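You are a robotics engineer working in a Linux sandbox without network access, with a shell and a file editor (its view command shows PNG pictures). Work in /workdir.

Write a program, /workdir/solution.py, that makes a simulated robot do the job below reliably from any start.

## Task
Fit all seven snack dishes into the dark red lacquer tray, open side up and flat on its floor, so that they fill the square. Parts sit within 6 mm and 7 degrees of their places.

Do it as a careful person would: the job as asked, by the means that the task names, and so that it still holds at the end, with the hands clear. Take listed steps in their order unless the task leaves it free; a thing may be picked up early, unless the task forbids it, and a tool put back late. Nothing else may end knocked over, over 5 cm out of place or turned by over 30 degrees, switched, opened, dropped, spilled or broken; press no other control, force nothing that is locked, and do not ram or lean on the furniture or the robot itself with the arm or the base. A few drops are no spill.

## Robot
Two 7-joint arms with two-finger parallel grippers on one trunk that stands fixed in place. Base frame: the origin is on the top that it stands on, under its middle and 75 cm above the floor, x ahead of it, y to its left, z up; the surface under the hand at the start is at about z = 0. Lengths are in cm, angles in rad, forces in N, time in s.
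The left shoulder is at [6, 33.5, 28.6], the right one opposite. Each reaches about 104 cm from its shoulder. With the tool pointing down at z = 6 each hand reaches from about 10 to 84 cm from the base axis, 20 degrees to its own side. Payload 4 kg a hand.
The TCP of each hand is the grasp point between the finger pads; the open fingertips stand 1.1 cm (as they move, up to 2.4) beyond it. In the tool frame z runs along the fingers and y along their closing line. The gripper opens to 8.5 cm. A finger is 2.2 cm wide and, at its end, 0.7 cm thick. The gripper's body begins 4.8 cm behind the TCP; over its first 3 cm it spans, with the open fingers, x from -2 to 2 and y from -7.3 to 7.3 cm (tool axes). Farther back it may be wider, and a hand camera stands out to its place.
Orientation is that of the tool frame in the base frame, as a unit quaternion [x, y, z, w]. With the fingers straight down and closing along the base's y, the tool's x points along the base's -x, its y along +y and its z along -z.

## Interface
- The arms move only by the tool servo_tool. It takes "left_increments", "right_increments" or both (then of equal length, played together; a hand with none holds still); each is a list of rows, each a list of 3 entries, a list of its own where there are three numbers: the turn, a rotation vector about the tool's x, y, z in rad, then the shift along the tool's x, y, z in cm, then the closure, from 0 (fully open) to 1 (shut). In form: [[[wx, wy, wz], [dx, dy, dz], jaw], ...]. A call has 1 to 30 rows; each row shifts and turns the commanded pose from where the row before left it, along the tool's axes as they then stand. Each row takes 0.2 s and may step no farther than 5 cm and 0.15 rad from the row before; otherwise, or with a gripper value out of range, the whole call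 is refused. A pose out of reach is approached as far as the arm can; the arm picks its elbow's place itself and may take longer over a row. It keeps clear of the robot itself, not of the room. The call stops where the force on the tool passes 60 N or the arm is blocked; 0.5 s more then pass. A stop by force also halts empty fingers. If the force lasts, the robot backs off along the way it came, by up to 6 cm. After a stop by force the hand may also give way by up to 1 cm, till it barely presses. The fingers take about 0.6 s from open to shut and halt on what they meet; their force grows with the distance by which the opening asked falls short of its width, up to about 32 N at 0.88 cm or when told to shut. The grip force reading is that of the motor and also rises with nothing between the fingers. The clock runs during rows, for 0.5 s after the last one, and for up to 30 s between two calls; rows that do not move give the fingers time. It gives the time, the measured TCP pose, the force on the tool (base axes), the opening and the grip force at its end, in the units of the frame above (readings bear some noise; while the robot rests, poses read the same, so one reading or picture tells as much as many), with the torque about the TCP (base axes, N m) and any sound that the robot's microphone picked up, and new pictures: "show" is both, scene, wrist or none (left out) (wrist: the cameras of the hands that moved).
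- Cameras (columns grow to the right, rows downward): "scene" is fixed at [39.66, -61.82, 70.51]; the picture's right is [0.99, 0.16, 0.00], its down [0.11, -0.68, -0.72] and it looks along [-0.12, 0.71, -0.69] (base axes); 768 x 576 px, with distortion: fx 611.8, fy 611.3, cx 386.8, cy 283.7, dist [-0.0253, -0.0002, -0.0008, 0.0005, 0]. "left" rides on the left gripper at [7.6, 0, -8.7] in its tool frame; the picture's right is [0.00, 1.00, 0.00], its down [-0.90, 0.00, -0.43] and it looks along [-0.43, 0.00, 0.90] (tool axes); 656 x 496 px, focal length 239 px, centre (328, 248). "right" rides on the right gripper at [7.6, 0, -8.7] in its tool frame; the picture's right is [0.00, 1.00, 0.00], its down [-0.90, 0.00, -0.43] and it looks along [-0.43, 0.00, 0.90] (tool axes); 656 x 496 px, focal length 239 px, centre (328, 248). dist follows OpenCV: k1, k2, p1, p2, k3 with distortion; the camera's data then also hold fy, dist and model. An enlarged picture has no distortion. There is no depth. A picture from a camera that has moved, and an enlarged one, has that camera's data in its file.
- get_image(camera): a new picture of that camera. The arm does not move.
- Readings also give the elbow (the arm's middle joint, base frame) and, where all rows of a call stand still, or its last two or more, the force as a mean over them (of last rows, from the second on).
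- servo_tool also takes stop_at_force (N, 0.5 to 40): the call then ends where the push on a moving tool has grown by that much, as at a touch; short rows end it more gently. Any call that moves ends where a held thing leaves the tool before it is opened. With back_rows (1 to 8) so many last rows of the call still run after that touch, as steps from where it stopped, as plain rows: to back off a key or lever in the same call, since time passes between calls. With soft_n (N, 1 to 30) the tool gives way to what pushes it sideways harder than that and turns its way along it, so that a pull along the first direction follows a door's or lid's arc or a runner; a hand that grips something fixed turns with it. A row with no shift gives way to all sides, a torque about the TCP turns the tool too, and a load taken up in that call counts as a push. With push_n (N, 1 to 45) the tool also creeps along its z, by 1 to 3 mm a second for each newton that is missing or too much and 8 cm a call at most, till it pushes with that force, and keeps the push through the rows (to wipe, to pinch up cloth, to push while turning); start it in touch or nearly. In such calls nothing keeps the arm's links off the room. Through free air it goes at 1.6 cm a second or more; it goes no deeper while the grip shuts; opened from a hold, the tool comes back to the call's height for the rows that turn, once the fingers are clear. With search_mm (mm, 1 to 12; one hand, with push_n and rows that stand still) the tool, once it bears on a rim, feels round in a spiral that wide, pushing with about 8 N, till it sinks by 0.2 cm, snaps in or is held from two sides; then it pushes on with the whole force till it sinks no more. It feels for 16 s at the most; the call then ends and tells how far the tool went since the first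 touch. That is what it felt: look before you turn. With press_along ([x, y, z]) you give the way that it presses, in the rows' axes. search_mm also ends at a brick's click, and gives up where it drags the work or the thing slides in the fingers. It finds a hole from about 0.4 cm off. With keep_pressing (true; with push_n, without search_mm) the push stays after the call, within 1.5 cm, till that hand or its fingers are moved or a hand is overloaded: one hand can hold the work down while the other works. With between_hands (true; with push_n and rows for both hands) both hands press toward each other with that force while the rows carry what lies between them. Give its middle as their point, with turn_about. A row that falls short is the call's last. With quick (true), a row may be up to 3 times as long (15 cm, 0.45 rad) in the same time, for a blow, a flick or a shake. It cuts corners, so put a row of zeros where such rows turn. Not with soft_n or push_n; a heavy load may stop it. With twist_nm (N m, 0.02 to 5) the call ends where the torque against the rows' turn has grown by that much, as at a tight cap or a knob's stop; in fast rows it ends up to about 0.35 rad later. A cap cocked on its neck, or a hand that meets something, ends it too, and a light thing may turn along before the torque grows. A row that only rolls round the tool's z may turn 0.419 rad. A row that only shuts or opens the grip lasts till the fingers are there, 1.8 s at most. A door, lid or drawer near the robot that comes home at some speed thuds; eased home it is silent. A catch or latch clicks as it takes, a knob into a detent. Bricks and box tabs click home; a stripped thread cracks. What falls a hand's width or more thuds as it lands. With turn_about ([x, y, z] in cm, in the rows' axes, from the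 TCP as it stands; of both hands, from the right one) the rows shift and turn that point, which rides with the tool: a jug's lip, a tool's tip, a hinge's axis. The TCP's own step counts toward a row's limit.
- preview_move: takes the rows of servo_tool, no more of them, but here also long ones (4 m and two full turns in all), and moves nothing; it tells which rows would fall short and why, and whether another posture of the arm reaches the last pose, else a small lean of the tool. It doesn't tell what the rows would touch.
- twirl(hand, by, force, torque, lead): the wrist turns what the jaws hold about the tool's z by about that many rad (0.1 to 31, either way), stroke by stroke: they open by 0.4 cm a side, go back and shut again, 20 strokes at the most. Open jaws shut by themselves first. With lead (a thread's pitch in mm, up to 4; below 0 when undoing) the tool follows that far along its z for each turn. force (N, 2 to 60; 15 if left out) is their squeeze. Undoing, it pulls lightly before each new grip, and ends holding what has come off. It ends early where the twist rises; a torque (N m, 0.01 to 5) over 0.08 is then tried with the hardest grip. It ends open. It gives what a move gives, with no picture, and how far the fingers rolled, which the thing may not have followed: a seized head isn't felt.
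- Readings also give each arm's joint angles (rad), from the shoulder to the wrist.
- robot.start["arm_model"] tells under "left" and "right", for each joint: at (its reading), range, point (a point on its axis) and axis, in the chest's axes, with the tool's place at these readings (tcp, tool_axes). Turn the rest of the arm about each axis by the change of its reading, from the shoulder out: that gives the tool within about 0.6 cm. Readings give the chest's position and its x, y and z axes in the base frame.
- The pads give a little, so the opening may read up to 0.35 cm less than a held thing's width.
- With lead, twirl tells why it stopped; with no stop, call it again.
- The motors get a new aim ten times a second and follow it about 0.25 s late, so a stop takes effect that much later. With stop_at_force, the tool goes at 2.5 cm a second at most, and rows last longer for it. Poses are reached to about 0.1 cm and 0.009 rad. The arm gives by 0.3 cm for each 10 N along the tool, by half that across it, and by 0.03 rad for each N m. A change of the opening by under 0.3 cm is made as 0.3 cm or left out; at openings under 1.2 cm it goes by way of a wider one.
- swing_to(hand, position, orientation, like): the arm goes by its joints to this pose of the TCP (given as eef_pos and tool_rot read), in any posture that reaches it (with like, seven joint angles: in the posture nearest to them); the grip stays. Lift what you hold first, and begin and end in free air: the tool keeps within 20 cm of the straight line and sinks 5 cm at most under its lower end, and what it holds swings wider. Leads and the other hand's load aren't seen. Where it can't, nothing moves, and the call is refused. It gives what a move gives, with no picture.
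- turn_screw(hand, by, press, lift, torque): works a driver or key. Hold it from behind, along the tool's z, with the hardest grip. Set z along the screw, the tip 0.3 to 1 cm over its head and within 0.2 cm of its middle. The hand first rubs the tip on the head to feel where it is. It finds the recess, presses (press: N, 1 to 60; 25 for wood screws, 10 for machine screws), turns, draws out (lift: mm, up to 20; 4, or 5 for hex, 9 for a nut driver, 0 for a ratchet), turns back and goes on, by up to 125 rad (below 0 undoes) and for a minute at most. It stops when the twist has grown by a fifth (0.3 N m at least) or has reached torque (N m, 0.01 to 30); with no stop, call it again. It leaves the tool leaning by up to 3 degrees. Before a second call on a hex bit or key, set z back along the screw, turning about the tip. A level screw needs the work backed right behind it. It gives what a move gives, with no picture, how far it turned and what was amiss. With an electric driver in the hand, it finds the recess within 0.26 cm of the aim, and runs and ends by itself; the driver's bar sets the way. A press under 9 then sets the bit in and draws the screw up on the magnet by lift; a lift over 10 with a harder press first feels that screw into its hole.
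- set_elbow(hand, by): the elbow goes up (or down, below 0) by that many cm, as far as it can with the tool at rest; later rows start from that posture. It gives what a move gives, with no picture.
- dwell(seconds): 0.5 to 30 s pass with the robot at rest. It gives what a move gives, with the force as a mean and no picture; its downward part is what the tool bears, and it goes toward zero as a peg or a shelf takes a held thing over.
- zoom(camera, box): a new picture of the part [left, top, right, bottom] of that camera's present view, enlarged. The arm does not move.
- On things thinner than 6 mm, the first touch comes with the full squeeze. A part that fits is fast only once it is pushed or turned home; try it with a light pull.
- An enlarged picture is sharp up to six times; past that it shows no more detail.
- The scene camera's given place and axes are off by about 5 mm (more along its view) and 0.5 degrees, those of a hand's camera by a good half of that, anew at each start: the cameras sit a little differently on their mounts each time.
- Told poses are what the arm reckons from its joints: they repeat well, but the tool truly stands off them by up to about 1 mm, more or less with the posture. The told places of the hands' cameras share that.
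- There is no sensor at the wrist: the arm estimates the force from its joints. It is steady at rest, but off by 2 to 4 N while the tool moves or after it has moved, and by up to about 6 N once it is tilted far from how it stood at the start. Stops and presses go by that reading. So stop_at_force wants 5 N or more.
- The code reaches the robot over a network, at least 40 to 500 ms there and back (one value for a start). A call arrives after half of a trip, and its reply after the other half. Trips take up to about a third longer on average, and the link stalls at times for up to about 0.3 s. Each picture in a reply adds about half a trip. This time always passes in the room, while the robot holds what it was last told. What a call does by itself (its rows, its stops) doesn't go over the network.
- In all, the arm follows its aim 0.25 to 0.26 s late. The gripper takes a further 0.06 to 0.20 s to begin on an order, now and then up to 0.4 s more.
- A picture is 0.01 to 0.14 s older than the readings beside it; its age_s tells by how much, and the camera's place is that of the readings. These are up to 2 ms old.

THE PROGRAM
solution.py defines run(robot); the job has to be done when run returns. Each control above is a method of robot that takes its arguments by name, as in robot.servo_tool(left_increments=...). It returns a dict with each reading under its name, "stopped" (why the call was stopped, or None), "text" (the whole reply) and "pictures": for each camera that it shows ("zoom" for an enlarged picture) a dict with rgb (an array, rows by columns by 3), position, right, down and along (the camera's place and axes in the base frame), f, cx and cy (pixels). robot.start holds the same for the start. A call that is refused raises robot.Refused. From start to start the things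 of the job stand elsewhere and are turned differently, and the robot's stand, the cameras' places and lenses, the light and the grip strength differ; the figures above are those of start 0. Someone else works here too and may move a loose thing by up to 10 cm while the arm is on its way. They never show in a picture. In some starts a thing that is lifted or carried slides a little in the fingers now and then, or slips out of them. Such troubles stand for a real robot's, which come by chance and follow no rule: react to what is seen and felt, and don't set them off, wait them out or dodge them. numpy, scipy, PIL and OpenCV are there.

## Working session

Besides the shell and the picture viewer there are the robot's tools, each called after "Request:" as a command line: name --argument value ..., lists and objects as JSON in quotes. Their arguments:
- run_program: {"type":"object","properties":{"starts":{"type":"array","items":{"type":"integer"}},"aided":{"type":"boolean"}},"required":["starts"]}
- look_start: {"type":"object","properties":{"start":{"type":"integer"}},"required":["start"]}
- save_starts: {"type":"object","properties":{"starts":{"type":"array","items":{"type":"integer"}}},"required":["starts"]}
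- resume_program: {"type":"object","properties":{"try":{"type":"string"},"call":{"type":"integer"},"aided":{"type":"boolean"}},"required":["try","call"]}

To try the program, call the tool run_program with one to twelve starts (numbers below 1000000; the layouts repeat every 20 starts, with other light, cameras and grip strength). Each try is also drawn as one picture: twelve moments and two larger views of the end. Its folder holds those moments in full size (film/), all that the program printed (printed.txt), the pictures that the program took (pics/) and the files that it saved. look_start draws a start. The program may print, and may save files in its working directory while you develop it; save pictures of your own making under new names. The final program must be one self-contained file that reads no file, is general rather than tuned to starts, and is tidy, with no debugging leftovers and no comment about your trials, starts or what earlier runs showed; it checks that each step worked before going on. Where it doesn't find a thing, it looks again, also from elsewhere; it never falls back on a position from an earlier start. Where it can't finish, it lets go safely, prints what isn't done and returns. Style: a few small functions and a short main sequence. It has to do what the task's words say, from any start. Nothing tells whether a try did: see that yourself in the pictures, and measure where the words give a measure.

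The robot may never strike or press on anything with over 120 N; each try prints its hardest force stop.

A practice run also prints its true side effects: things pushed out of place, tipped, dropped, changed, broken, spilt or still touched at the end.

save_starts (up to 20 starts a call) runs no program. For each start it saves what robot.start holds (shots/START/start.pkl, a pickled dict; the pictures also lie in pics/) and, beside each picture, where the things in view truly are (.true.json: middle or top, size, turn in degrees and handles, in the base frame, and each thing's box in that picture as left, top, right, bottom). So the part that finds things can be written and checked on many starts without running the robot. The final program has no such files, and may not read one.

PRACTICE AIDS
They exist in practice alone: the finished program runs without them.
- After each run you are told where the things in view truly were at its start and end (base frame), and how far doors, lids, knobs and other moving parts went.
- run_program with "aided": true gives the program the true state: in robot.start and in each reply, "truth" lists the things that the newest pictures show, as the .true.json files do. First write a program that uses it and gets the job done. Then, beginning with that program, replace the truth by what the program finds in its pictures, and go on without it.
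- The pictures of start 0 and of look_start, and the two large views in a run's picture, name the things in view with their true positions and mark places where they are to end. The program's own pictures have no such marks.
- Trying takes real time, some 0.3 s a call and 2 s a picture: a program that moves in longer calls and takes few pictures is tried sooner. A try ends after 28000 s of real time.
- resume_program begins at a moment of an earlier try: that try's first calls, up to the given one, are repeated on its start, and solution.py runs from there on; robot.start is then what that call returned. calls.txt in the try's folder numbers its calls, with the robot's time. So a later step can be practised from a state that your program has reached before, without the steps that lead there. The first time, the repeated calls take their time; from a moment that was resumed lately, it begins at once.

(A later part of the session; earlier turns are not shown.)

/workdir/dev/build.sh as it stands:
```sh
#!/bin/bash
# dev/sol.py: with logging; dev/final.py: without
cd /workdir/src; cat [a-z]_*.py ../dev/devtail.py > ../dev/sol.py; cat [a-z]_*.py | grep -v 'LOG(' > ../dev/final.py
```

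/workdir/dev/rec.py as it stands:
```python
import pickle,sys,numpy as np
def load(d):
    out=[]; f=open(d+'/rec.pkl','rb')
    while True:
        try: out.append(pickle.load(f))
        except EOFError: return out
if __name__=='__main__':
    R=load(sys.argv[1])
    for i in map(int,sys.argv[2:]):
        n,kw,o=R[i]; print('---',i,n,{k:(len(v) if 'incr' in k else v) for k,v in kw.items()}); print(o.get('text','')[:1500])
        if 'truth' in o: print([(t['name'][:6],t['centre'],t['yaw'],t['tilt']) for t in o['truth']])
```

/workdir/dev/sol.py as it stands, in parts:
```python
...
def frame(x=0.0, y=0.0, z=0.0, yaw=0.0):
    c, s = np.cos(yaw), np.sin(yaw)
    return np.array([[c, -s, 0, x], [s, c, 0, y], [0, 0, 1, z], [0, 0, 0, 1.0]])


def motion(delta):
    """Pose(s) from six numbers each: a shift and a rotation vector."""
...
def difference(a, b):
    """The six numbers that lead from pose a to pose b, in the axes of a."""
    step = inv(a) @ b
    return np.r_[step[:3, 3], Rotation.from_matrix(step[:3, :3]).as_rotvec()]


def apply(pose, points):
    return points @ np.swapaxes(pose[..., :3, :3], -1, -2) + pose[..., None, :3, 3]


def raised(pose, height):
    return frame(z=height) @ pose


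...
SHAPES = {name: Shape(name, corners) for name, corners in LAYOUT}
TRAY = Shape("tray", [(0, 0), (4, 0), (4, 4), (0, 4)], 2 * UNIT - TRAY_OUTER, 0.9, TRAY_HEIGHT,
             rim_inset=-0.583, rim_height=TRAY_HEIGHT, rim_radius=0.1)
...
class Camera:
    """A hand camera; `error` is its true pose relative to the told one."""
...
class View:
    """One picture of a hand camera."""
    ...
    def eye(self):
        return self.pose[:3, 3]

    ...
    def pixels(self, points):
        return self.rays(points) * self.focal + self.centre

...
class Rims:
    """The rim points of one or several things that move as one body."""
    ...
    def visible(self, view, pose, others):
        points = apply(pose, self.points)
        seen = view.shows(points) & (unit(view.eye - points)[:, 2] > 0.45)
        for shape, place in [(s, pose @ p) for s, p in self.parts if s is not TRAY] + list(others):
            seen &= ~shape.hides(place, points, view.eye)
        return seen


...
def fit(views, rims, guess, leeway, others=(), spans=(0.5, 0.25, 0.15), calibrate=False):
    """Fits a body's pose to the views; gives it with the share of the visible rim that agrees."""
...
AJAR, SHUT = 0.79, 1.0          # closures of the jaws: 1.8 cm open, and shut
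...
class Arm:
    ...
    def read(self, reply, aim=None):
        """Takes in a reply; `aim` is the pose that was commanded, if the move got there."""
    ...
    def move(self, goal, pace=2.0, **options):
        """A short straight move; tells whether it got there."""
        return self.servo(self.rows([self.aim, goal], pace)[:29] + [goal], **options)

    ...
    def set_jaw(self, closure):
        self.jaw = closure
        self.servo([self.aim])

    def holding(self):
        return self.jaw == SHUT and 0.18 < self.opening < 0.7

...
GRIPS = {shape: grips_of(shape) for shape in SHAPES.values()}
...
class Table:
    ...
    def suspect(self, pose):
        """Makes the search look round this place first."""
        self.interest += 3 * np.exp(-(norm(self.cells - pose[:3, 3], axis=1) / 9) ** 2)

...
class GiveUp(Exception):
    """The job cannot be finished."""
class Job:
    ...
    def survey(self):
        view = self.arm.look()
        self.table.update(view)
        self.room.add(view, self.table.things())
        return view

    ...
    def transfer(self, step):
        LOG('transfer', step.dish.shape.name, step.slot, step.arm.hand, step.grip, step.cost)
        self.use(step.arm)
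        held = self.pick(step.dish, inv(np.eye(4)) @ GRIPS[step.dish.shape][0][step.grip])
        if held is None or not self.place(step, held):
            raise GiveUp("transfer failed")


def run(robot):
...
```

View /workdir/dev/m.png

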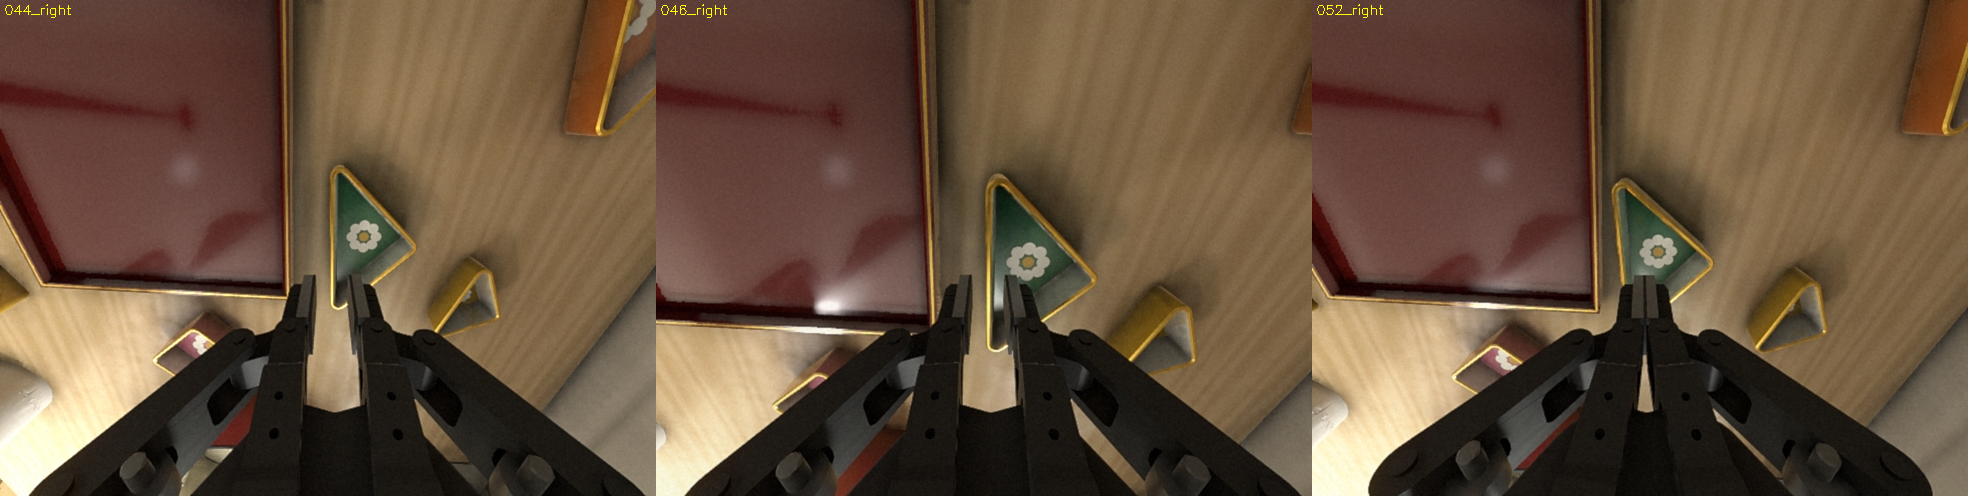

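```bash
cd /workdir; cat runs/003_start0/printed.txt | cut -c1-250 | tail -30; python3 - <<'E'
p='/workdir/src/h_job.py'; s=open(p).read()
s=s.replace('''            raise GiveUp("transfer failed")
''','''            self.fails = getattr(self, 'fails', 0) + 1
            if self.arm.holding() or self.fails > 6:
                raise GiveUp("transfer failed")
            self.arm.set_jaw(AJAR)
            self.table.suspect(self.arm.pose)
            self.arm.move(raised(self.arm.aim, 5))
            self.survey()
''')
open(p,'w').write(s)
E
dev/build.sh; cp dev/sol.py solution.py
```

```text
left_tool_rot: [0.0, 1.0, 0.0, 0.0]
left_force: [0.1, 0.0, 0.1]
left_ft_torque: [-0.03, 0.04, -0.03]
left_opening: 8.53
left_gripper_force: 0.1
left_joint angles: [-0.009, 0.195, -0.398, 1.742, 0.08, 1.218, 2.731]
left_elbow: [13.9, 33.7, 69.91]
right_eef_pos: [29.02, -4.04, 4.95]
right_tool_rot: [0.002, 1.0, -0.003, 0.002]
right_force: [0.0, -1.4, 2.2]
right_ft_torque: [0.5, -0.19, -0.03]
right_opening: 0.36
right_gripper_force: 27.5
right_joint angles: [0.581, 0.628, -0.445, 2.086, 0.527, 0.541, 1.724]
right_elbow: [26.81, -19.99, 62.78]
right joints allow a turn about the tool's z of: [6.283, -1.92]
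chest position: [-0.01, 0.02, 28.58]
chest axes: [[1.0, 0.0, 0.0], [0.0, 1.0, 0.0], [0.0, 0.0, 1.0]]
stopped in row 10 (right hand): the force on the tool changed by as much as was asked; the commanded pose now lies on the row's line, as far along as the tool got
h ['stopped', 'text', 'taken', 'truth', 'pictures'] {'position': array([21.31, -3.95, 13.55]), 'right': array([ 0.0042,  1.    , -0.0052]), 'down': array([ 0.9009, -0.0015,  0.4339]), 'along': array([ 0.4338, -0.0065, -0.901 ]), 'f': 239.3, 'cx': 328
right t 19.2 to [29.02 -4.04  4.95] err [0.   0.04 0.02] [ 0.     0.006 -0.002] F [0.3, -1.1, 1.0] T [0.29, -0.1, -0.13] open 1.41 0.1 None [0.576, 0.632, -0.45, 2.08, 0.524, 0.548, 1.731]
right t 20.4 to [29. -4. 12.] err [-0.08  0.05  0.03] [ 0.002 -0.004  0.002] F [-0.9, -0.4, -0.7] T [0.17, -0.18, 0.1] open 1.41 0.0 None [0.469, 0.489, -0.588, 2.019, 0.4, 0.747, 1.838]
i ['stopped', 'text', 'taken', 'truth', 'pictures'] {'position': array([21.23, -3.91, 20.62]), 'right': array([ 0.003 ,  1.    , -0.0017]), 'down': array([ 0.9009, -0.0019,  0.4339]), 'along': array([ 0.4339, -0.0028, -0.9009]), 'f': 239.3, 'cx': 328
right t 22.1 to [32. -4. 22.] err [0.1  0.03 0.04] [-0.0087  0.0005 -0.0022] F [-2.2, -2.5, 1.0] T [0.51, -0.28, 0.11] open 1.41 0.1 None [0.717, 0.209, -0.501, 2.07, 0.707, 0.841, 1.475]
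j ['stopped', 'text', 'taken', 'truth', 'pictures'] {'position': array([21.44, -4.04, 26.58]), 'right': array([-0.0033,  1.    ,  0.0061]), 'down': array([ 0.6336, -0.0027,  0.7737]), 'along': array([ 0.7737,  0.0064, -0.6336]), 'f': 239.3, 'cx': 328
right t 24.2 to [42. -4. 10.] err [-0.07 -0.15 -0.13] [0.006 0.006 0.002] F [-2.7, 0.4, 1.5] T [0.04, -0.33, -0.08] open 1.41 0.1 None [0.321, 0.688, -0.55, 1.733, 0.454, 0.859, 2.066]
k ['stopped', 'text', 'taken', 'truth', 'pictures'] {'position': array([34.38, -4.12, 18.49]), 'right': array([ 0.0027,  1.    , -0.0049]), 'down': array([ 9.041e-01, -4.000e-04,  4.271e-01]), 'along': array([ 0.4271, -0.0056, -0.9041]), 'f': 239.3, 
kz ['stopped', 'text', '2.48 times; it has an f, cx and cy of its own', 'truth', 'pictures'] {'position': array([34.38, -4.11, 18.48]), 'right': array([ 0.0029,  1.    , -0.0045]), 'down': array([ 9.040e-01, -8.000e-04,  4.273e-01]), 'along': array([
{'stopped': None, 'text': 'every row is in reach', 'every row is in reach': '', 'truth': [{'name': 'lacquer tray', 'centre': [29.1, -4.3, 0.9], 'size': [22.5, 22.5, 1.8], 'yaw': -88.0, 'tilt': 0, 'foot_top_z': [0.0, 1.8]}, {'name': 'large triangular 
{'stopped': None, 'text': 'right hand would fall short: row 1, 2, 3 (row 1: joint 6, 7 at its end (1 is at the shoulder); short by 0.0 cm and 0.297 rad; another posture of the arm reaches the last pose)', 'right hand would fall short': 'row 1, 2, 3 (
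```

Request:
run_program --starts '[0,1]' --aided true

```text
start 0: the program ran to its end; ended at 146 s after 100 calls; force stops 0; side effects: sd large1 is still touched; picture: runs/007_start0/film.png
truly, at the start (base frame, cm): lacquer tray middle [29.1, -4.3, 0.9], turned -88.0 degrees; large triangular dish middle [40.6, 15.1, 1.4], turned 9.0 degrees; large triangular dish middle [47.3, 34.0, 1.4], turned 155.0 degrees; small triangular dish middle [11.4, -15.5, 1.4], turned -21.0 degrees; square dish middle [31.8, -23.3, 1.4], turned 134.0 degrees; small triangular dish middle [57.3, -14.0, 1.4], turned -105.0 degrees; slanted dish middle [60.2, 7.1, 1.4], turned 106.0 degrees; medium triangular dish middle [47.1, -8.8, 1.4], turned -85.0 degrees; red hot pot middle [35.7, -40.5, 3.2], turned 0.0 degrees
truly, at the end (base frame, cm): lacquer tray middle [29.1, -4.3, 0.9], turned -88.0 degrees; large triangular dish middle [23.7, -4.4, 2.1], turned -89.0 degrees; large triangular dish middle [29.2, 1.4, 18.4], turned -178.0 degrees; small triangular dish middle [11.4, -15.5, 1.4], turned -21.0 degrees; square dish middle [31.8, -23.3, 1.4], turned 134.0 degrees; small triangular dish middle [57.3, -14.0, 1.4], turned -105.0 degrees; slanted dish middle [60.2, 7.1, 1.4], turned 106.0 degrees; medium triangular dish middle [47.1, -8.8, 1.4], turned -85.0 degrees; red hot pot middle [35.7, -40.5, 3.2], turned 0.0 degrees
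Not done: transfer failed

start 1: the program ran to its end; ended at 323 s after 233 calls; force stops 0; side effects: none; picture: runs/007_start1/film.png
truly, at the start (base frame, cm): lacquer tray middle [31.7, -3.5, 0.9], turned -90.0 degrees; large triangular dish middle [34.3, 19.8, 1.4], turned 1.0 degrees; large triangular dish middle [48.8, 31.4, 1.4], turned -180.0 degrees; small triangular dish middle [22.6, -23.7, 1.4], turned -133.0 degrees; square dish middle [44.1, -22.7, 1.4], turned -107.0 degrees; small triangular dish middle [59.3, -22.3, 1.4], turned -19.0 degrees; slanted dish middle [58.3, 13.2, 1.4], turned -172.0 degrees; medium triangular dish middle [54.6, -0.5, 1.4], turned -180.0 degrees; red hot pot middle [35.7, -40.5, 3.2], turned 0.0 degrees
truly, at the end (base frame, cm): lacquer tray middle [31.7, -3.5, 0.9], turned -90.0 degrees; large triangular dish middle [31.6, 2.0, 2.1], turned -179.0 degrees; large triangular dish middle [26.3, -3.4, 2.1], turned -90.0 degrees; small triangular dish middle [26.3, -11.6, 2.1], turned 0.0 degrees; square dish middle [31.8, -8.9, 2.1], turned -44.0 degrees; small triangular dish middle [34.5, -3.3, 2.1], turned 90.0 degrees; slanted dish middle [39.8, -0.9, 2.1], turned 90.0 degrees; medium triangular dish middle [39.4, -11.2, 2.1], turned -135.0 degrees; red hot pot middle [35.7, -40.5, 3.2], turned 0.0 degrees
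```

```bash
cd /workdir/runs; grep -v -e ' track ' -e 'raise elbow' 007_start0/log.txt | tail -42; echo; grep -v -e ' track ' -e 'raise elbow' 007_start1/log.txt | cut -c1-220
```

```text
59|99   held 1.000 [-0.116  0.018  0.221 -0.02  -0.    -0.005]
61|104 seat [0.018 0.061 0.    0.    0.    0.   ]
62|104   held 1.000 [ 0.097  0.013 -0.063 -0.009 -0.019 -0.003]
62|104   tray 1.000 [ 0.119 -0.08   0.015  0.001  0.     0.   ]
62|104 line up [0.071 0.073 0.675 0.022 0.009 0.001]
64|106   held 1.000 [ 0.05   0.011 -0.042 -0.005 -0.012 -0.002]
64|106   tray 1.000 [ 0.003 -0.008 -0.002  0.    -0.    -0.001]
64|106 line up [ 0.118 -0.046  0.09   0.013 -0.     0.005]
66|107   held 1.000 [ 0.01  -0.004  0.02  -0.    -0.003 -0.001]
66|107   tray 1.000 [-0.029 -0.022  0.006  0.     0.     0.001]
66|107 line up [ 0.115 -0.036 -0.034  0.002  0.    -0.004]
68|108   held 1.000 [ 0.006  0.001 -0.001  0.    -0.002 -0.001]
68|108   tray 1.000 [ 0.005  0.006 -0.012 -0.    -0.    -0.   ]
68|108 line up [ 0.116 -0.014  0.013 -0.004  0.     0.006]
70|109   held 1.000 [-0.029 -0.006 -0.016 -0.001  0.007  0.001]
70|109   tray 1.000 [0.022 0.01  0.007 0.    0.    0.   ]
70|109 line up [ 0.083  0.017 -0.052 -0.01   0.003 -0.004]
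72|113 down [-0.025  0.031 -0.044  0.011 -0.003 -0.004]
75|117   tray 1.000 [ 0.006  0.003  0.035 -0.001  0.001 -0.001]
75|117   seated 0 1.000 [ 0.035  0.026  0.04   0.    -0.001 -0.01 ]
75|117 plan [(5.4)] [('large', 1, 'l', (1.4)), ('medium', 2, 'l', (0.7)), ('small', 3, 'l', (0.5)), ('square', 5, 'l', (1.1)), ('small', 4, 'r', (0.5)), ('slanted', 6, 'r', (0.8))]
75|117 transfer large 1 left 99 1.441
84|129 gripped 0.400 [ 0.038 -0.021 -0.106  0.005 -0.002  0.   ]
86|131   held 1.000 [-0.321  0.014  0.144 -0.015  0.068 -0.003]
88|135 seat [-0.012  0.035  0.     0.     0.     0.   ]
89|135   held 0.975 [ 0.005  0.009 -0.046 -0.005  0.     0.001]
89|135   tray 1.000 [-0.132  0.039 -0.    -0.     0.    -0.001]
89|135 line up [ 0.006  0.017  0.662  0.006 -0.003 -0.004]
91|136   held 0.950 [-0.034 -0.009 -0.024 -0.002  0.011 -0.   ]
91|136   tray 1.000 [ 0.007 -0.013  0.     0.    -0.     0.001]
91|136 line up [-0.178  0.072 -0.004  0.007  0.009 -0.004]
93|137   held 0.949 [-0.016 -0.002 -0.034 -0.001  0.003  0.   ]
93|137   tray 1.000 [-0.045  0.01  -0.    -0.     0.    -0.   ]
93|137 line up [-0.099  0.138  0.01   0.003  0.008  0.005]
95|138   held 0.949 [-0.003  0.005 -0.034 -0.002  0.003  0.   ]
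95|138   tray 1.000 [-0.003 -0.029 -0.    -0.     0.    -0.   ]
95|138 line up [-0.052  0.079 -0.053  0.009 -0.001 -0.004]
97|140   held 0.919 [-0.017 -0.002 -0.01   0.001  0.005  0.   ]
97|140   tray 1.000 [ 0.029  0.029  0.     0.    -0.     0.   ]
97|140 line up [-0.133  0.05   0.024  0.003  0.01  -0.004]
99|144 STOPPED servo_tool stopped in row 12 (left hand): the force on the tool changed by as much as was asked; the commanded pose now lies on the row's line, as far along as the tool got
99|144 down [ 0.035  0.032  0.579  0.006 -0.005  0.004]

0|0 start tray 0.886 [31.812 -3.934 -0.066]
1|2 start tray 0.675 [31.686 -3.391 -0.028]
11|20 calibrate right 1.000 [31.64  -3.521 -0.002] [ 0.293  0.287 -0.087  0.009  0.002  0.001]
11|20   tray 1.000 [ 0.002 -0.001 -0.004 -0.     0.    -0.   ]
11|20   found medium [54.434  0.387  0.002] -2.359
11|20   found small [ 22.02  -22.908   0.015] 0.808
11|20   tray 1.000 [-0.003  0.011  0.014  0.     0.     0.001]
11|20   found square [ 43.967 -22.791  -0.009] 2.057
11|20   tray 1.000 [-0.002 -0.017 -0.008  0.    -0.    -0.001]
11|20 search ['large', 'large', 'small', 'slanted'] 0 [42.58  10.808 24.   ] -2.094
15|28   tray 0.564 [ 0.039 -0.115  0.025  0.001 -0.001  0.011]
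15|28   tray detect [(0.46), (0.46), (0.46), (0.46), (0.42), (0.42), (0.42), (0.42)]
15|28   found large [34.353 18.298 -0.019] 1.582
15|28   found small [ 58.827 -22.842   0.005] 2.799
15|28   found slanted [58.286 13.145 -0.008] 0.136
15|28 search ['large'] 0 [10.16 15.   24.  ] 3.142
17|32   tray 1.000 [-0.101  0.002  0.01   0.     0.001 -0.003]
17|32 search ['large'] 0 [ 52.58  -10.808  24.   ] 2.094
20|38   tray 0.894 [ 0.042  0.016 -0.012 -0.001 -0.     0.003]
20|38 search ['large'] 0 [ 22.58  -29.192  24.   ] -2.094
23|43   tray 1.000 [ 0.061 -0.102  0.    -0.     0.    -0.   ]
23|43 search ['large'] 0 [37.42  20.808 24.   ] -1.047
26|49   tray 0.617 [0.049 0.296 0.012 0.    0.001 0.002]
26|49   tray detect [(0.48), (0.48), (0.48), (0.48), (0.45), (0.45), (0.45), (0.45)]
26|49   found large [48.836 32.965 -0.018] -1.572
26|49 plan [(6.8), (6.7), (6.5), (7.1)] [('large', 1, 'r', (1.0)), ('medium', 2, 'r', (0.7)), ('small', 4, 'r', (0.5)), ('large', 0, 'l', (1.4)), ('square', 5, 'l', (1.1)), ('small', 3, 'l', (0.5)), ('slanted', 6, 'l', (
26|49 transfer large 1 right 0 1.010
29|54   tray 1.000 [-0.021 -0.141 -0.009 -0.    -0.    -0.   ]
34|60 gripped 0.380 [ 0.019  0.056 -0.029 -0.007  0.001  0.004]
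36|62   held 1.000 [0.057 0.017 0.264 0.011 0.006 0.01 ]
39|71 seat [ 0.019 -0.053  0.     0.     0.     0.   ]
40|71   held 1.000 [ 0.09  -0.03  -0.096  0.007 -0.019  0.003]
40|71   tray 0.909 [-0.027  0.029 -0.009  0.001  0.    -0.001]
40|71 line up [-0.076 -0.056  0.76  -0.019  0.006  0.002]
42|72   held 1.000 [ 0.038 -0.006 -0.     0.001 -0.012  0.001]
42|72   tray 0.943 [ 0.018 -0.018  0.021  0.    -0.001  0.001]
42|72 line up [-0.012 -0.079 -0.011 -0.011  0.006  0.   ]
44|74   held 1.000 [ 0.051 -0.01  -0.009  0.001 -0.016  0.002]
44|74   tray 0.963 [-0.002  0.004 -0.016  0.     0.001 -0.   ]
44|74 line up [ 0.007 -0.152 -0.022 -0.016  0.003 -0.001]
46|75   held 1.000 [ 0.023 -0.002  0.004  0.    -0.007  0.001]
46|75   tray 0.945 [ 0.007 -0.006 -0.004  0.     0.     0.   ]
46|75 line up [-0.03  -0.15   0.013 -0.006 -0.004 -0.003]
48|76   held 1.000 [ 0.016 -0.004 -0.005  0.    -0.004  0.001]
48|76   tray 0.945 [-0.028  0.009  0.003  0.    -0.     0.   ]
48|76 line up [-0.005 -0.142 -0.027 -0.002  0.    -0.004]
50|81 down [-0.059  0.029  0.029 -0.005 -0.002  0.004]
53|85   tray 0.896 [-0.043 -0.04   0.051  0.002 -0.002  0.005]
53|85   seated 1 1.000 [ 0.01  -0.072  0.012 -0.    -0.     0.008]
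53|85 plan [(5.5)] [('medium', 2, 'r', (0.7)), ('small', 4, 'r', (0.5)), ('large', 0, 'l', (1.4)), ('square', 5, 'l', (1.1)), ('small', 3, 'l', (0.5)), ('slanted', 6, 'l', (0.8))]
53|85 transfer medium 2 right 0 0.705
57|89 lose medium [54.471  0.536  0.006]
60|92 search ['medium'] 0 [57.42   0.808 24.   ] -1.047
63|97   tray 0.901 [-0.051  0.074  0.035 -0.    -0.001 -0.   ]
63|97   found medium [50.692 -8.502  0.017] -2.474
63|97 plan [(5.5)] [('medium', 2, 'r', (0.7)), ('small', 4, 'r', (0.5)), ('large', 0, 'l', (1.4)), ('square', 5, 'l', (1.1)), ('small', 3, 'l', (0.5)), ('slanted', 6, 'l', (0.8))]
63|97 transfer medium 2 right 0 0.705
71|109 gripped 0.350 [-0.015 -0.022 -0.023 -0.006  0.    -0.001]
73|110   held 0.960 [ 0.044 -0.02   0.183  0.01  -0.001 -0.001]
74|113 seat [-0.009 -0.006  0.     0.     0.     0.   ]
75|113   held 1.000 [ 0.107 -0.048 -0.102  0.01  -0.018  0.   ]
75|113   tray 0.990 [ 0.048  0.017 -0.014  0.002  0.002 -0.003]
75|113 line up [-0.117 -0.072  0.691 -0.022 -0.005 -0.   ]
77|114   held 1.000 [ 0.01  -0.008 -0.007  0.002 -0.002  0.001]
77|114   tray 0.989 [ 0.019  0.018 -0.003  0.001  0.001  0.   ]
77|114 line up [ 0.03  -0.137  0.018 -0.001  0.001 -0.002]
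79|116   held 1.000 [ 0.01  -0.004 -0.014  0.001 -0.001  0.   ]
79|116   tray 0.989 [ 0.041 -0.013 -0.004  0.001  0.001  0.   ]
79|116 line up [-0.032 -0.035  0.017 -0.003  0.    -0.002]
80|120 STOPPED servo_tool stopped in row 13 (right hand): the force on the tool changed by as much as was asked; the commanded pose now lies on the row's line, as far along as the tool got
80|120 down [-0.035  0.006 -0.101 -0.005 -0.004 -0.002]
83|123   tray 1.000 [-0.047 -0.02  -0.019 -0.001  0.001 -0.   ]
83|123   seated 2 1.000 [-0.036 -0.033 -0.005 -0.     0.    -0.004]
83|123 plan [(4.7)] [('small', 4, 'r', (0.5)), ('large', 0, 'l', (1.4)), ('square', 5, 'l', (1.1)), ('small', 3, 'l', (0.5)), ('slanted', 6, 'l', (0.8))]
83|123 transfer small 4 right 5 0.490
91|134 gripped 0.350 [-0.012 -0.033 -0.069  0.006  0.001  0.003]
93|136   held 1.000 [ 0.001  0.006  0.08  -0.004  0.003  0.001]
96|142 seat [-0.038 -0.006  0.     0.     0.     0.   ]
97|142   held 1.000 [ 0.096 -0.007 -0.009  0.002 -0.035 -0.004]
97|142   tray 1.000 [ 0.075 -0.021 -0.021  0.001 -0.002  0.003]
97|142 line up [ 0.145  0.072  0.662 -0.004 -0.038 -0.002]
99|144   held 0.875 [-0.026  0.003  0.006 -0.    -0.002 -0.002]
99|144   tray 1.000 [-0.018 -0.008  0.017  0.    -0.001  0.002]
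99|144 line up [ 0.103 -0.043  0.033  0.002  0.004 -0.003]
101|145   held 1.000 [ 0.018  0.001  0.01  -0.001 -0.01  -0.001]
101|145   tray 1.000 [ 0.007 -0.002 -0.002  0.    -0.001 -0.   ]
101|145 line up [ 0.128 -0.036  0.015  0.003 -0.005 -0.002]
103|146   held 1.000 [ 0.     0.002  0.001 -0.    -0.003 -0.001]
103|146   tray 1.000 [ 0.001  0.001  0.01   0.    -0.001  0.   ]
103|146 line up [ 0.098 -0.027 -0.05   0.002 -0.008 -0.001]
105|148   held 0.938 [ 0.017  0.001 -0.005  0.    -0.004 -0.001]
105|148   tray 1.000 [-0.     0.019 -0.003  0.    -0.     0.   ]
105|148 line up [ 0.082 -0.037 -0.055  0.    -0.004 -0.   ]
107|153 STOPPED servo_tool stopped in row 13 (right hand): the force on the tool changed by as much as was asked; the commanded pose now lies on the row's line, as far along as the tool got
107|153 down [-0.117  0.015 -0.032  0.002  0.001  0.   ]
110|156   tray 0.937 [-0.005  0.029 -0.01  -0.001 -0.001 -0.   ]
110|156   seated 4 1.000 [-0.207  0.046  0.007 -0.    -0.    -0.002]
110|156 plan [(4.3)] [('large', 0, 'l', (1.4)), ('square', 5, 'l', (1.1)), ('small', 3, 'l', (0.5)), ('slanted', 6, 'l', (0.8))]
110|156 transfer large 0 left 55 1.446
110|156 switch to left
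124|181 calibrate left 0.996 [31.654 -3.342  0.02 ] [ 0.047 -0.031  0.027  0.004 -0.002 -0.001]
124|181   tray 0.994 [0.002 0.011 0.007 0.001 0.001 0.003]
124|181   tray 1.000 [-0.02  -0.011 -0.013  0.     0.    -0.004]
124|181   tray 0.981 [ 0.017 -0.013  0.017 -0.001  0.001  0.001]
133|195 gripped 0.380 [-0.025 -0.005 -0.027  0.008 -0.003 -0.002]
135|196   held 1.000 [-0.171  0.008  0.279 -0.025 -0.014  0.009]
138|204 seat [-0.009 -0.017  0.     0.     0.     0.   ]
139|204   held 1.000 [-0.011  0.01   0.027 -0.005 -0.006  0.   ]
139|204   tray 1.000 [-0.     0.034 -0.071 -0.002 -0.    -0.001]
139|204 line up [ 0.096  0.034  0.757 -0.004  0.006  0.004]
141|205   held 1.000 [ 0.001  0.002 -0.003 -0.001  0.    -0.   ]
141|205   tray 0.956 [ 0.026  0.006  0.001 -0.001 -0.001 -0.001]
141|205 line up [ 0.081  0.049  0.001 -0.002 -0.005  0.005]
143|206   held 1.000 [ 0.005  0.005 -0.019 -0.001  0.002 -0.   ]
143|206   tray 0.993 [ 0.     0.003 -0.    -0.001 -0.001  0.   ]
143|206 line up [ 0.125  0.08  -0.043 -0.002 -0.01  -0.004]
145|208   held 1.000 [-0.002 -0.007  0.003 -0.    -0.001  0.   ]
145|208   tray 1.000 [-0.009 -0.011  0.022 -0.001 -0.001  0.   ]
145|208 line up [ 0.069  0.187  0.004  0.003 -0.    -0.004]
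147|209   held 1.000 [ 0.003 -0.005 -0.    -0.001  0.    -0.   ]
147|209   tray 1.000 [ 0.007 -0.016 -0.007 -0.001 -0.     0.   ]
147|209 line up [ 0.085  0.056  0.073  0.001 -0.003  0.005]
149|214 down [-0.054 -0.051 -0.123 -0.001  0.006  0.003]
152|217   tray 0.938 [-0.004  0.048 -0.046  0.003 -0.002 -0.   ]
152|217   seated 0 1.000 [0.131 0.038 0.02  0.    0.    0.012]
152|217 plan [(2.3)] [('square', 5, 'l', (1.1)), ('small', 3, 'l', (0.5)), ('slanted', 6, 'l', (0.8))]
152|217 transfer square 5 left 57 1.073
156|225   tray 0.959 [-0.036  0.095  0.007  0.    -0.    -0.01 ]
161|231 gripped 0.350 [-0.013 -0.014 -0.121  0.005  0.001 -0.006]
163|233   held 1.000 [-0.144  0.     0.243 -0.015 -0.     0.003]
164|235 seat [-0.027 -0.033  0.     0.     0.    -0.   ]
165|235   held 1.000 [-0.016  0.002  0.    -0.003  0.017  0.001]
165|235   tray 1.000 [ 0.048 -0.08   0.065  0.001  0.003  0.008]
165|235 line up [-0.201 -0.034  0.656  0.018  0.012 -0.011]
167|237   held 1.000 [ 0.008  0.013 -0.038 -0.002  0.     0.001]
167|237   tray 0.992 [-0.029 -0.022 -0.007 -0.001  0.001 -0.   ]
167|237 line up [-0.122  0.088  0.051  0.009 -0.003 -0.004]
169|238   held 1.000 [ 0.009  0.012 -0.036 -0.002 -0.001  0.001]
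169|238   tray 1.000 [ 0.025  0.005 -0.024 -0.001  0.001  0.   ]
169|238 line up [-0.127 -0.038  0.017  0.     0.001  0.003]
171|240   held 1.000 [-0.003 -0.006  0.013  0.    -0.001 -0.   ]
171|240   tray 1.000 [-0.011  0.003 -0.005 -0.     0.001  0.   ]
171|240 line up [-0.122 -0.036  0.032  0.     0.001  0.003]
173|241   held 1.000 [-0.004 -0.001 -0.002 -0.001  0.002  0.   ]
173|241   tray 1.000 [ 0.004 -0.005 -0.001  0.     0.     0.   ]
173|241 line up [-0.126 -0.035  0.033  0.002  0.002  0.003]
175|246 down [ 0.027  0.046 -0.086  0.002  0.004 -0.008]
178|249   tray 0.985 [-0.002 -0.004  0.021  0.001  0.002  0.   ]
178|249   seated 5 1.000 [-0.059  0.059  0.024 -0.     0.     0.007]
178|249 plan [(1.2)] [('small', 3, 'l', (0.5)), ('slanted', 6, 'l', (0.8))]
178|249 transfer small 3 left 0 0.490
181|254   tray 1.000 [ 0.035  0.131  0.007  0.    -0.001 -0.007]
186|260 gripped 0.350 [ 0.005  0.045 -0.143 -0.005 -0.002 -0.   ]
188|262   held 0.867 [-0.241  0.033  0.21  -0.003  0.01   0.005]
193|275 seat [-0.068  0.017  0.     0.     0.     0.   ]
194|275   held 0.800 [ 0.202 -0.022  0.251  0.009  0.005  0.002]
194|275   tray 0.980 [-0.104 -0.021 -0.052 -0.    -0.002  0.006]
194|275 line up [ 0.405  0.067  0.463  0.009 -0.007 -0.007]
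196|276   held 0.933 [ 0.023 -0.002  0.071  0.001 -0.034  0.003]
196|276   tray 0.955 [ 0.02   0.008 -0.001 -0.    -0.002  0.001]
196|276 line up [-0.088  0.004 -0.079 -0.003  0.033 -0.004]
198|278   held 0.933 [-0.021 -0.003  0.067  0.002 -0.015  0.002]
198|278   tray 0.986 [-0.023 -0.013 -0.004 -0.001 -0.001 -0.002]
198|278 line up [-0.109  0.086 -0.11   0.002  0.019  0.002]
200|279   held 0.800 [ 0.04   0.001 -0.025 -0.001 -0.009  0.001]
200|279   tray 1.000 [ 0.037  0.017  0.026  0.    -0.    -0.   ]
200|279 line up [ 0.022 -0.082  0.025 -0.002  0.009  0.001]
202|280   held 0.933 [-0.009 -0.001  0.024  0.001 -0.004  0.001]
202|280   tray 1.000 [ 0.012 -0.007  0.021 -0.001 -0.001  0.   ]
202|280 line up [-0.002  0.028 -0.035  0.001  0.004 -0.   ]
203|284 down [ 0.009 -0.022 -0.071 -0.002  0.005 -0.001]
206|287   tray 0.939 [-0.016  0.001 -0.038 -0.    -0.001 -0.001]
206|287   seated 3 0.958 [ 0.059 -0.003 -0.015  0.    -0.     0.007]
206|287 plan [(0.8)] [('slanted', 6, 'l', (0.8))]
206|287 transfer slanted 6 left 52 0.750
215|302 gripped 0.350 [ 0.063  0.018 -0.128 -0.005 -0.    -0.003]
217|304   held 1.000 [-0.201  0.006  0.144 -0.002 -0.009  0.003]
218|308 seat [-0.069  0.011  0.     0.     0.     0.   ]
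219|308   held 1.000 [ 0.041  0.013  0.055  0.002 -0.001 -0.001]
219|308   tray 0.977 [-0.036 -0.14   0.028  0.001  0.     0.003]
219|308 line up [ 0.153  0.182  0.521  0.002  0.001 -0.002]
221|309   held 1.000 [ 0.003  0.002 -0.023  0.004  0.005 -0.002]
221|309   tray 0.956 [ 0.015 -0.004 -0.001  0.001  0.001 -0.   ]
221|309 line up [-0.043  0.074  0.011  0.006 -0.004  0.001]
223|311   held 1.000 [-0.004  0.006 -0.013  0.004  0.006 -0.002]
223|311   tray 0.980 [ 0.002  0.012  0.016  0.     0.001 -0.   ]
223|311 line up [ 0.105 -0.025 -0.016 -0.001 -0.006  0.003]
225|312   held 1.000 [-0.002  0.012  0.001  0.002  0.003 -0.001]
225|312   tray 0.985 [-0.012  0.008 -0.017  0.001 -0.    -0.   ]
225|312 line up [ 0.082  0.069 -0.054 -0.    -0.009  0.004]
227|313   held 1.000 [-0.011  0.002 -0.024  0.004  0.    -0.002]
227|313   tray 0.980 [ 0.022 -0.006  0.019 -0.    -0.    -0.   ]
227|313 line up [ 0.027  0.076  0.046  0.002 -0.001 -0.002]
229|318 down [ 0.012 -0.027 -0.152 -0.002 -0.003 -0.002]
232|321   tray 0.904 [-0.031  0.01  -0.006 -0.001  0.002 -0.   ]
232|321   seated 6 1.000 [ 0.03   0.168  0.002 -0.    -0.    -0.005]
```

View /workdir/runs/007_start1/film.png

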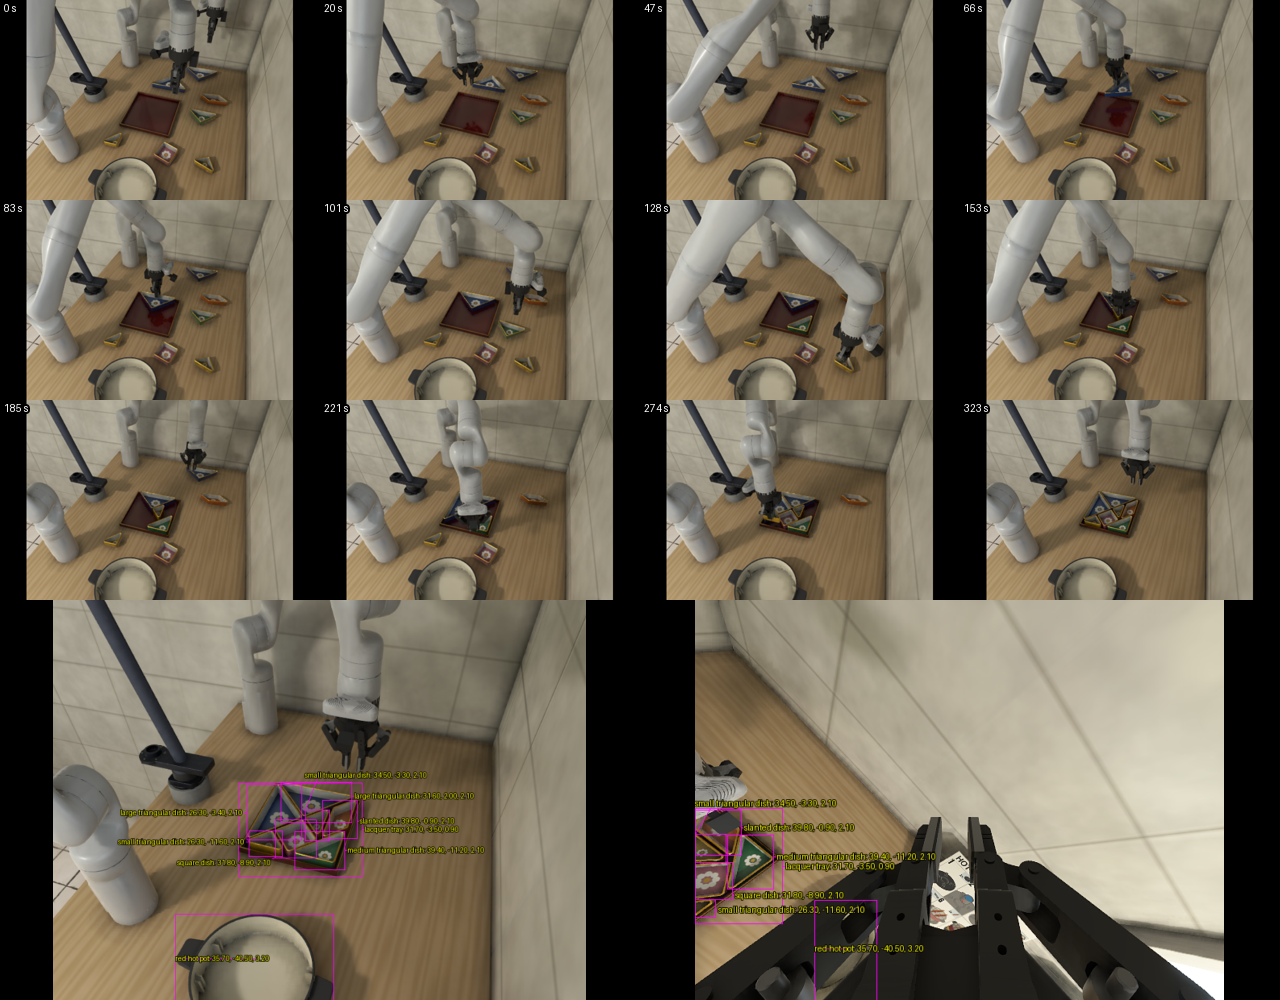

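```bash
cd /workdir/runs/007_start0; python3 /workdir/dev/rec.py . 84 85 97 99 | grep -v -e '^right' -e chest; ls pics | tail -12; grep -e 'raise elbow' log.txt | wc -l
```

```text
--- 84 servo_tool {'left_increments': 1}
time: 129.1
left_eef_pos: [49.66, 31.12, 4.01]
left_tool_rot: [0.985, 0.172, -0.001, -0.002]
left_force: [-0.1, -0.1, 3.3]
left_mean force: [0.23, 0.37, 1.99]
left_ft_torque: [0.11, 0.03, -0.1]
left_opening: 0.4
left_gripper_force: 27.8
left_joint angles: [0.058, 0.681, 0.023, 1.88, -0.021, 0.583, -0.367]
left_elbow: [32.5, 32.0, 61.29]
left joints allow a turn about the tool's z of: [4.538, -3.665]
[('lacque', [29.1, -4.3, 0.9], -88.0, 0), ('large ', [23.7, -4.4, 2.1], -89.0, 0), ('large ', [47.4, 34.0, 1.4], 155.0, 0), ('small ', [11.4, -15.5, 1.4], -21.0, 0), ('square', [31.8, -23.3, 1.4], 134.0, 0), ('small ', [57.3, -14.0, 1.4], -105.0, 0), ('slante', [60.2, 7.1, 1.4], 106.0, 0), ('medium', [47.1, -8.8, 1.4], -85.0, 0)]
--- 85 servo_tool {'left_increments': 5}
time: 130.7
left_eef_pos: [49.59, 31.09, 8.62]
left_tool_rot: [0.985, 0.172, 0.0, 0.003]
left_force: [1.2, 0.6, -1.5]
left_ft_torque: [-0.23, 0.08, -0.08]
left_opening: 0.36
left_gripper_force: 28.0
left_joint angles: [0.051, 0.586, 0.019, 1.854, -0.024, 0.7, -0.363]
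left_elbow: [29.3, 32.41, 63.61]
left joints allow a turn about the tool's z of: [4.538, -3.665]
[('lacque', [29.1, -4.3, 0.9], -88.0, 0), ('large ', [23.7, -4.4, 2.1], -89.0, 0), ('large ', [47.3, 33.9, 5.8], 155.0, 4), ('small ', [11.4, -15.5, 1.4], -21.0, 0), ('square', [31.8, -23.3, 1.4], 134.0, 0), ('small ', [57.3, -14.0, 1.4], -105.0, 0), ('slante', [60.2, 7.1, 1.4], 106.0, 0), ('medium', [47.1, -8.8, 1.4], -85.0, 0)]
--- 97 get_image {'camera': 'left'}
taken
[('lacque', [29.1, -4.3, 0.9], -88.0, 0), ('large ', [23.7, -4.4, 2.1], -89.0, 0), ('large ', [29.1, 1.5, 5.5], -178.0, 5), ('small ', [11.4, -15.5, 1.4], -21.0, 0), ('square', [31.8, -23.3, 1.4], 134.0, 0), ('small ', [57.3, -14.0, 1.4], -105.0, 0), ('slante', [60.2, 7.1, 1.4], 106.0, 0), ('medium', [47.1, -8.8, 1.4], -85.0, 0), ('red ho', [35.7, -40.5, 3.2], 0.0, 0)]
--- 99 servo_tool {'left_increments': 13, 'stop_at_force': 6}
time: 143.6
left_eef_pos: [32.67, 0.13, 5.41]
left_tool_rot: [0.916, 0.398, -0.046, 0.008]
left_force: [0.4, -1.4, 0.5]
left_ft_torque: [0.04, -0.05, -0.02]
left_opening: 0.36
left_gripper_force: 28.3
left_joint angles: [0.881, 0.641, 0.091, 1.909, -0.25, 0.627, -1.422]
left_elbow: [22.41, 13.91, 62.3]
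left joints allow a turn about the tool's z of: [5.76, -2.443]
stopped in row 12 (left hand): the force on the tool changed by as much as was asked; the commanded pose now lies on the row's line, as far along as the tool got
[('lacque', [29.1, -4.3, 0.9], -88.0, 0), ('large ', [23.7, -4.4, 2.1], -89.0, 0), ('large ', [29.1, 1.5, 2.8], -178.0, 5), ('small ', [11.4, -15.5, 1.4], -21.0, 0), ('square', [31.8, -23.3, 1.4], 134.0, 0), ('small ', [57.3, -14.0, 1.4], -105.0, 0), ('slante', [60.2, 7.1, 1.4], 106.0, 0), ('medium', [47.1, -8.8, 1.4], -85.0, 0), ('red ho', [35.7, -40.5, 3.2], 0.0, 0)]
106_left.json
106_left.png
109_left.json
109_left.png
111_left.json
111_left.png
113_left.json
113_left.png
116_left.json
116_left.png
118_left.json
118_left.png
9
```

```bash
cd /workdir/dev; cat > rp.py <<'E'
"""replay helpers: views and truth of a run"""
from lib import *
from rec import load
import sol
from sol import *
sol.LOG=lambda *a:None
import re,os
def truepose(t):
    k=t['name'].split()[0]; sh=TRAY if k=='lacquer' else SHAPES[k]
    y=np.radians(t['yaw']); a=np.arctan2(*sh.along[0][::-1]); P=frame(yaw=-a)
    o=apply(P,sh.outline); mid=(o.max(0)+o.min(0))/2
    return sh,frame(*t['centre'][:2],t['centre'][2]-sh.height/2,y)@frame(*-mid)@P
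class Run:
    def __init__(s,d):
        s.d=d if '/' in d else '/workdir/runs/'+d; s.R=load(s.d); s.log=open(s.d+'/log.txt').read()
        s.cam={h:Camera() for h in('left','right')}
        for m in re.finditer(r'calibrate (\w+) \S+ \[.*?\] \[(.*?)\]',s.log): s.cam[m[1]].error=motion([float(x) for x in m[2].split()])
        fs=[f for f in sorted(glob.glob(s.d+'/pics/*.png'),key=lambda f:int(os.path.basename(f).split('_')[0])) if not os.path.basename(f).startswith('000')]
        idx=[i for i,r in enumerate(s.R) if r[0] in('get_image','zoom')]
        s.file=dict(zip(idx,fs))
        st=s.R[0][2]; s.mount={}
        for h in s.cam:
            P=frame(*st[h+'_eef_pos']); P[:3,:3]=Rotation.from_quat(st[h+'_tool_rot']).as_matrix()
            s.mount[h]=inv(P)@View(dict(st['pictures'][h],rgb=np.zeros((20,20,3),np.uint8)),Camera()).told
    def pic(s,i):
        p=dict(list(s.R[i][2]['pictures'].values())[0]); p['rgb']=cv2.imread(s.file[i])[:,:,::-1].copy(); return p
    def view(s,i): return View(s.pic(i),s.cam[s.R[i][1]['camera']])
    def tool(s,i): return s.view(i).told@inv(s.mount[s.R[i][1]['camera']])
    def truth(s,i): return s.R[i][2].get('truth',[])
def draw(run,i,things,scale=2,out=None):
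    v=run.view(i); im=cv2.resize(run.pic(i)['rgb'][:,:,::-1],None,fx=scale,fy=scale,interpolation=cv2.INTER_CUBIC)
    for k,(sh,p) in enumerate(things):
        P=apply(p,sh.rim); vis=Rims([(sh,np.eye(4))]).visible(v,p,[])
        for u,ok in zip((v.pixels(P)+.5)*scale-.5,vis):
            if abs(u).max()<5000: cv2.circle(im,tuple(np.round(u*16).astype(int)),16,[(255,0,0),(0,255,0),(255,0,255)][k%3] if ok else (0,0,255),-1,cv2.LINE_AA,4)
    if out: cv2.imwrite(out,im)
    return im
E
cat > u1.py <<'E'
from rp import *
r=Run('007_start0'); sh=SHAPES['large']; g=GRIPS[sh][0][99]
print(difference(np.eye(4),g))
for i in (86,89,97):
    v=r.view(i); T=r.tool(i); print(i,[(t['centre'],t['tilt']) for t in r.truth(i) if t['centre'][2]>3.5])
    for L in ([0.5, 0.05, 0.3, 0.02, 0.1, 0.01],[0.5,0.05,0.3,.1,.1,.01],[0.5,0.2,0.3,.2,.2,.03],[0.5,0.05,0.1,.2,.2,.01]):
        p,s=fit([v],Rims([(sh,inv(g))]),T,np.array(L),spans=(.6,.4,.25,.15)); P=p@inv(g)
        print(L,s,difference(T,p).round(3),np.degrees(np.arccos(P[2,2])).round(1),P[:3,3].round(2))
    draw(r,i,[(sh,P)],1.5,f'm{i%3}.png')
E
python3 u1.py
```

```text
[ 3.28635444e+00  3.28635444e+00  3.95000000e+00  1.20223546e+00
  2.90245315e+00 -7.36156904e-17]
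86 [([47.3, 33.9, 5.8], 4)]
[0.5, 0.05, 0.3, 0.02, 0.1, 0.01] 1.0 [-0.387  0.032  0.198 -0.021  0.083 -0.002] 5.0 [48.05 35.41  4.36]
[0.5, 0.05, 0.3, 0.1, 0.1, 0.01] 1.0 [-0.25  -0.004  0.029 -0.059  0.023 -0.003] 3.8 [47.99 35.26  4.34]
[0.5, 0.2, 0.3, 0.2, 0.2, 0.03] 1.0 [-0.16  -0.019  0.042 -0.069 -0.008 -0.005] 4.2 [47.95 35.21  4.29]
[0.5, 0.05, 0.1, 0.2, 0.2, 0.01] 1.0 [-0.263 -0.006  0.    -0.06   0.027 -0.003] 4.0 [47.99 35.25  4.37]
89 [([29.0, 1.4, 6.2], 5)]
[0.5, 0.05, 0.3, 0.02, 0.1, 0.01] 0.95 [-0.393  0.036  0.194 -0.022  0.087 -0.001] 1.1 [29.02  2.99  4.77]
[0.5, 0.05, 0.3, 0.1, 0.1, 0.01] 0.975 [-0.255 -0.002  0.021 -0.059  0.026 -0.003] 3.3 [29.03  2.83  4.76]
[0.5, 0.2, 0.3, 0.2, 0.2, 0.03] 0.975 [-0.18  -0.007  0.01  -0.069  0.003 -0.004] 4.7 [29.03  2.79  4.73]
[0.5, 0.05, 0.1, 0.2, 0.2, 0.01] 0.975 [-0.252 -0.001 -0.002 -0.062  0.026 -0.002] 3.4 [29.04  2.83  4.78]
97 [([29.1, 1.5, 5.5], 5)]
[0.5, 0.05, 0.3, 0.02, 0.1, 0.01] 0.9459459459459459 [-0.41   0.036  0.209 -0.019  0.093 -0.002] 1.1 [29.01  3.14  4.05]
[0.5, 0.05, 0.3, 0.1, 0.1, 0.01] 0.9487179487179487 [-0.253 -0.     0.028 -0.061  0.028 -0.003] 3.4 [29.03  2.97  4.03]
[0.5, 0.2, 0.3, 0.2, 0.2, 0.03] 0.9736842105263158 [-0.182 -0.038  0.001 -0.075 -0.004 -0.004] 5.4 [29.    2.91  4.  ]
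[0.5, 0.05, 0.1, 0.2, 0.2, 0.01] 0.9487179487179487 [-0.261  0.003  0.    -0.062  0.031 -0.003] 3.3 [29.04  2.97  4.05]
```

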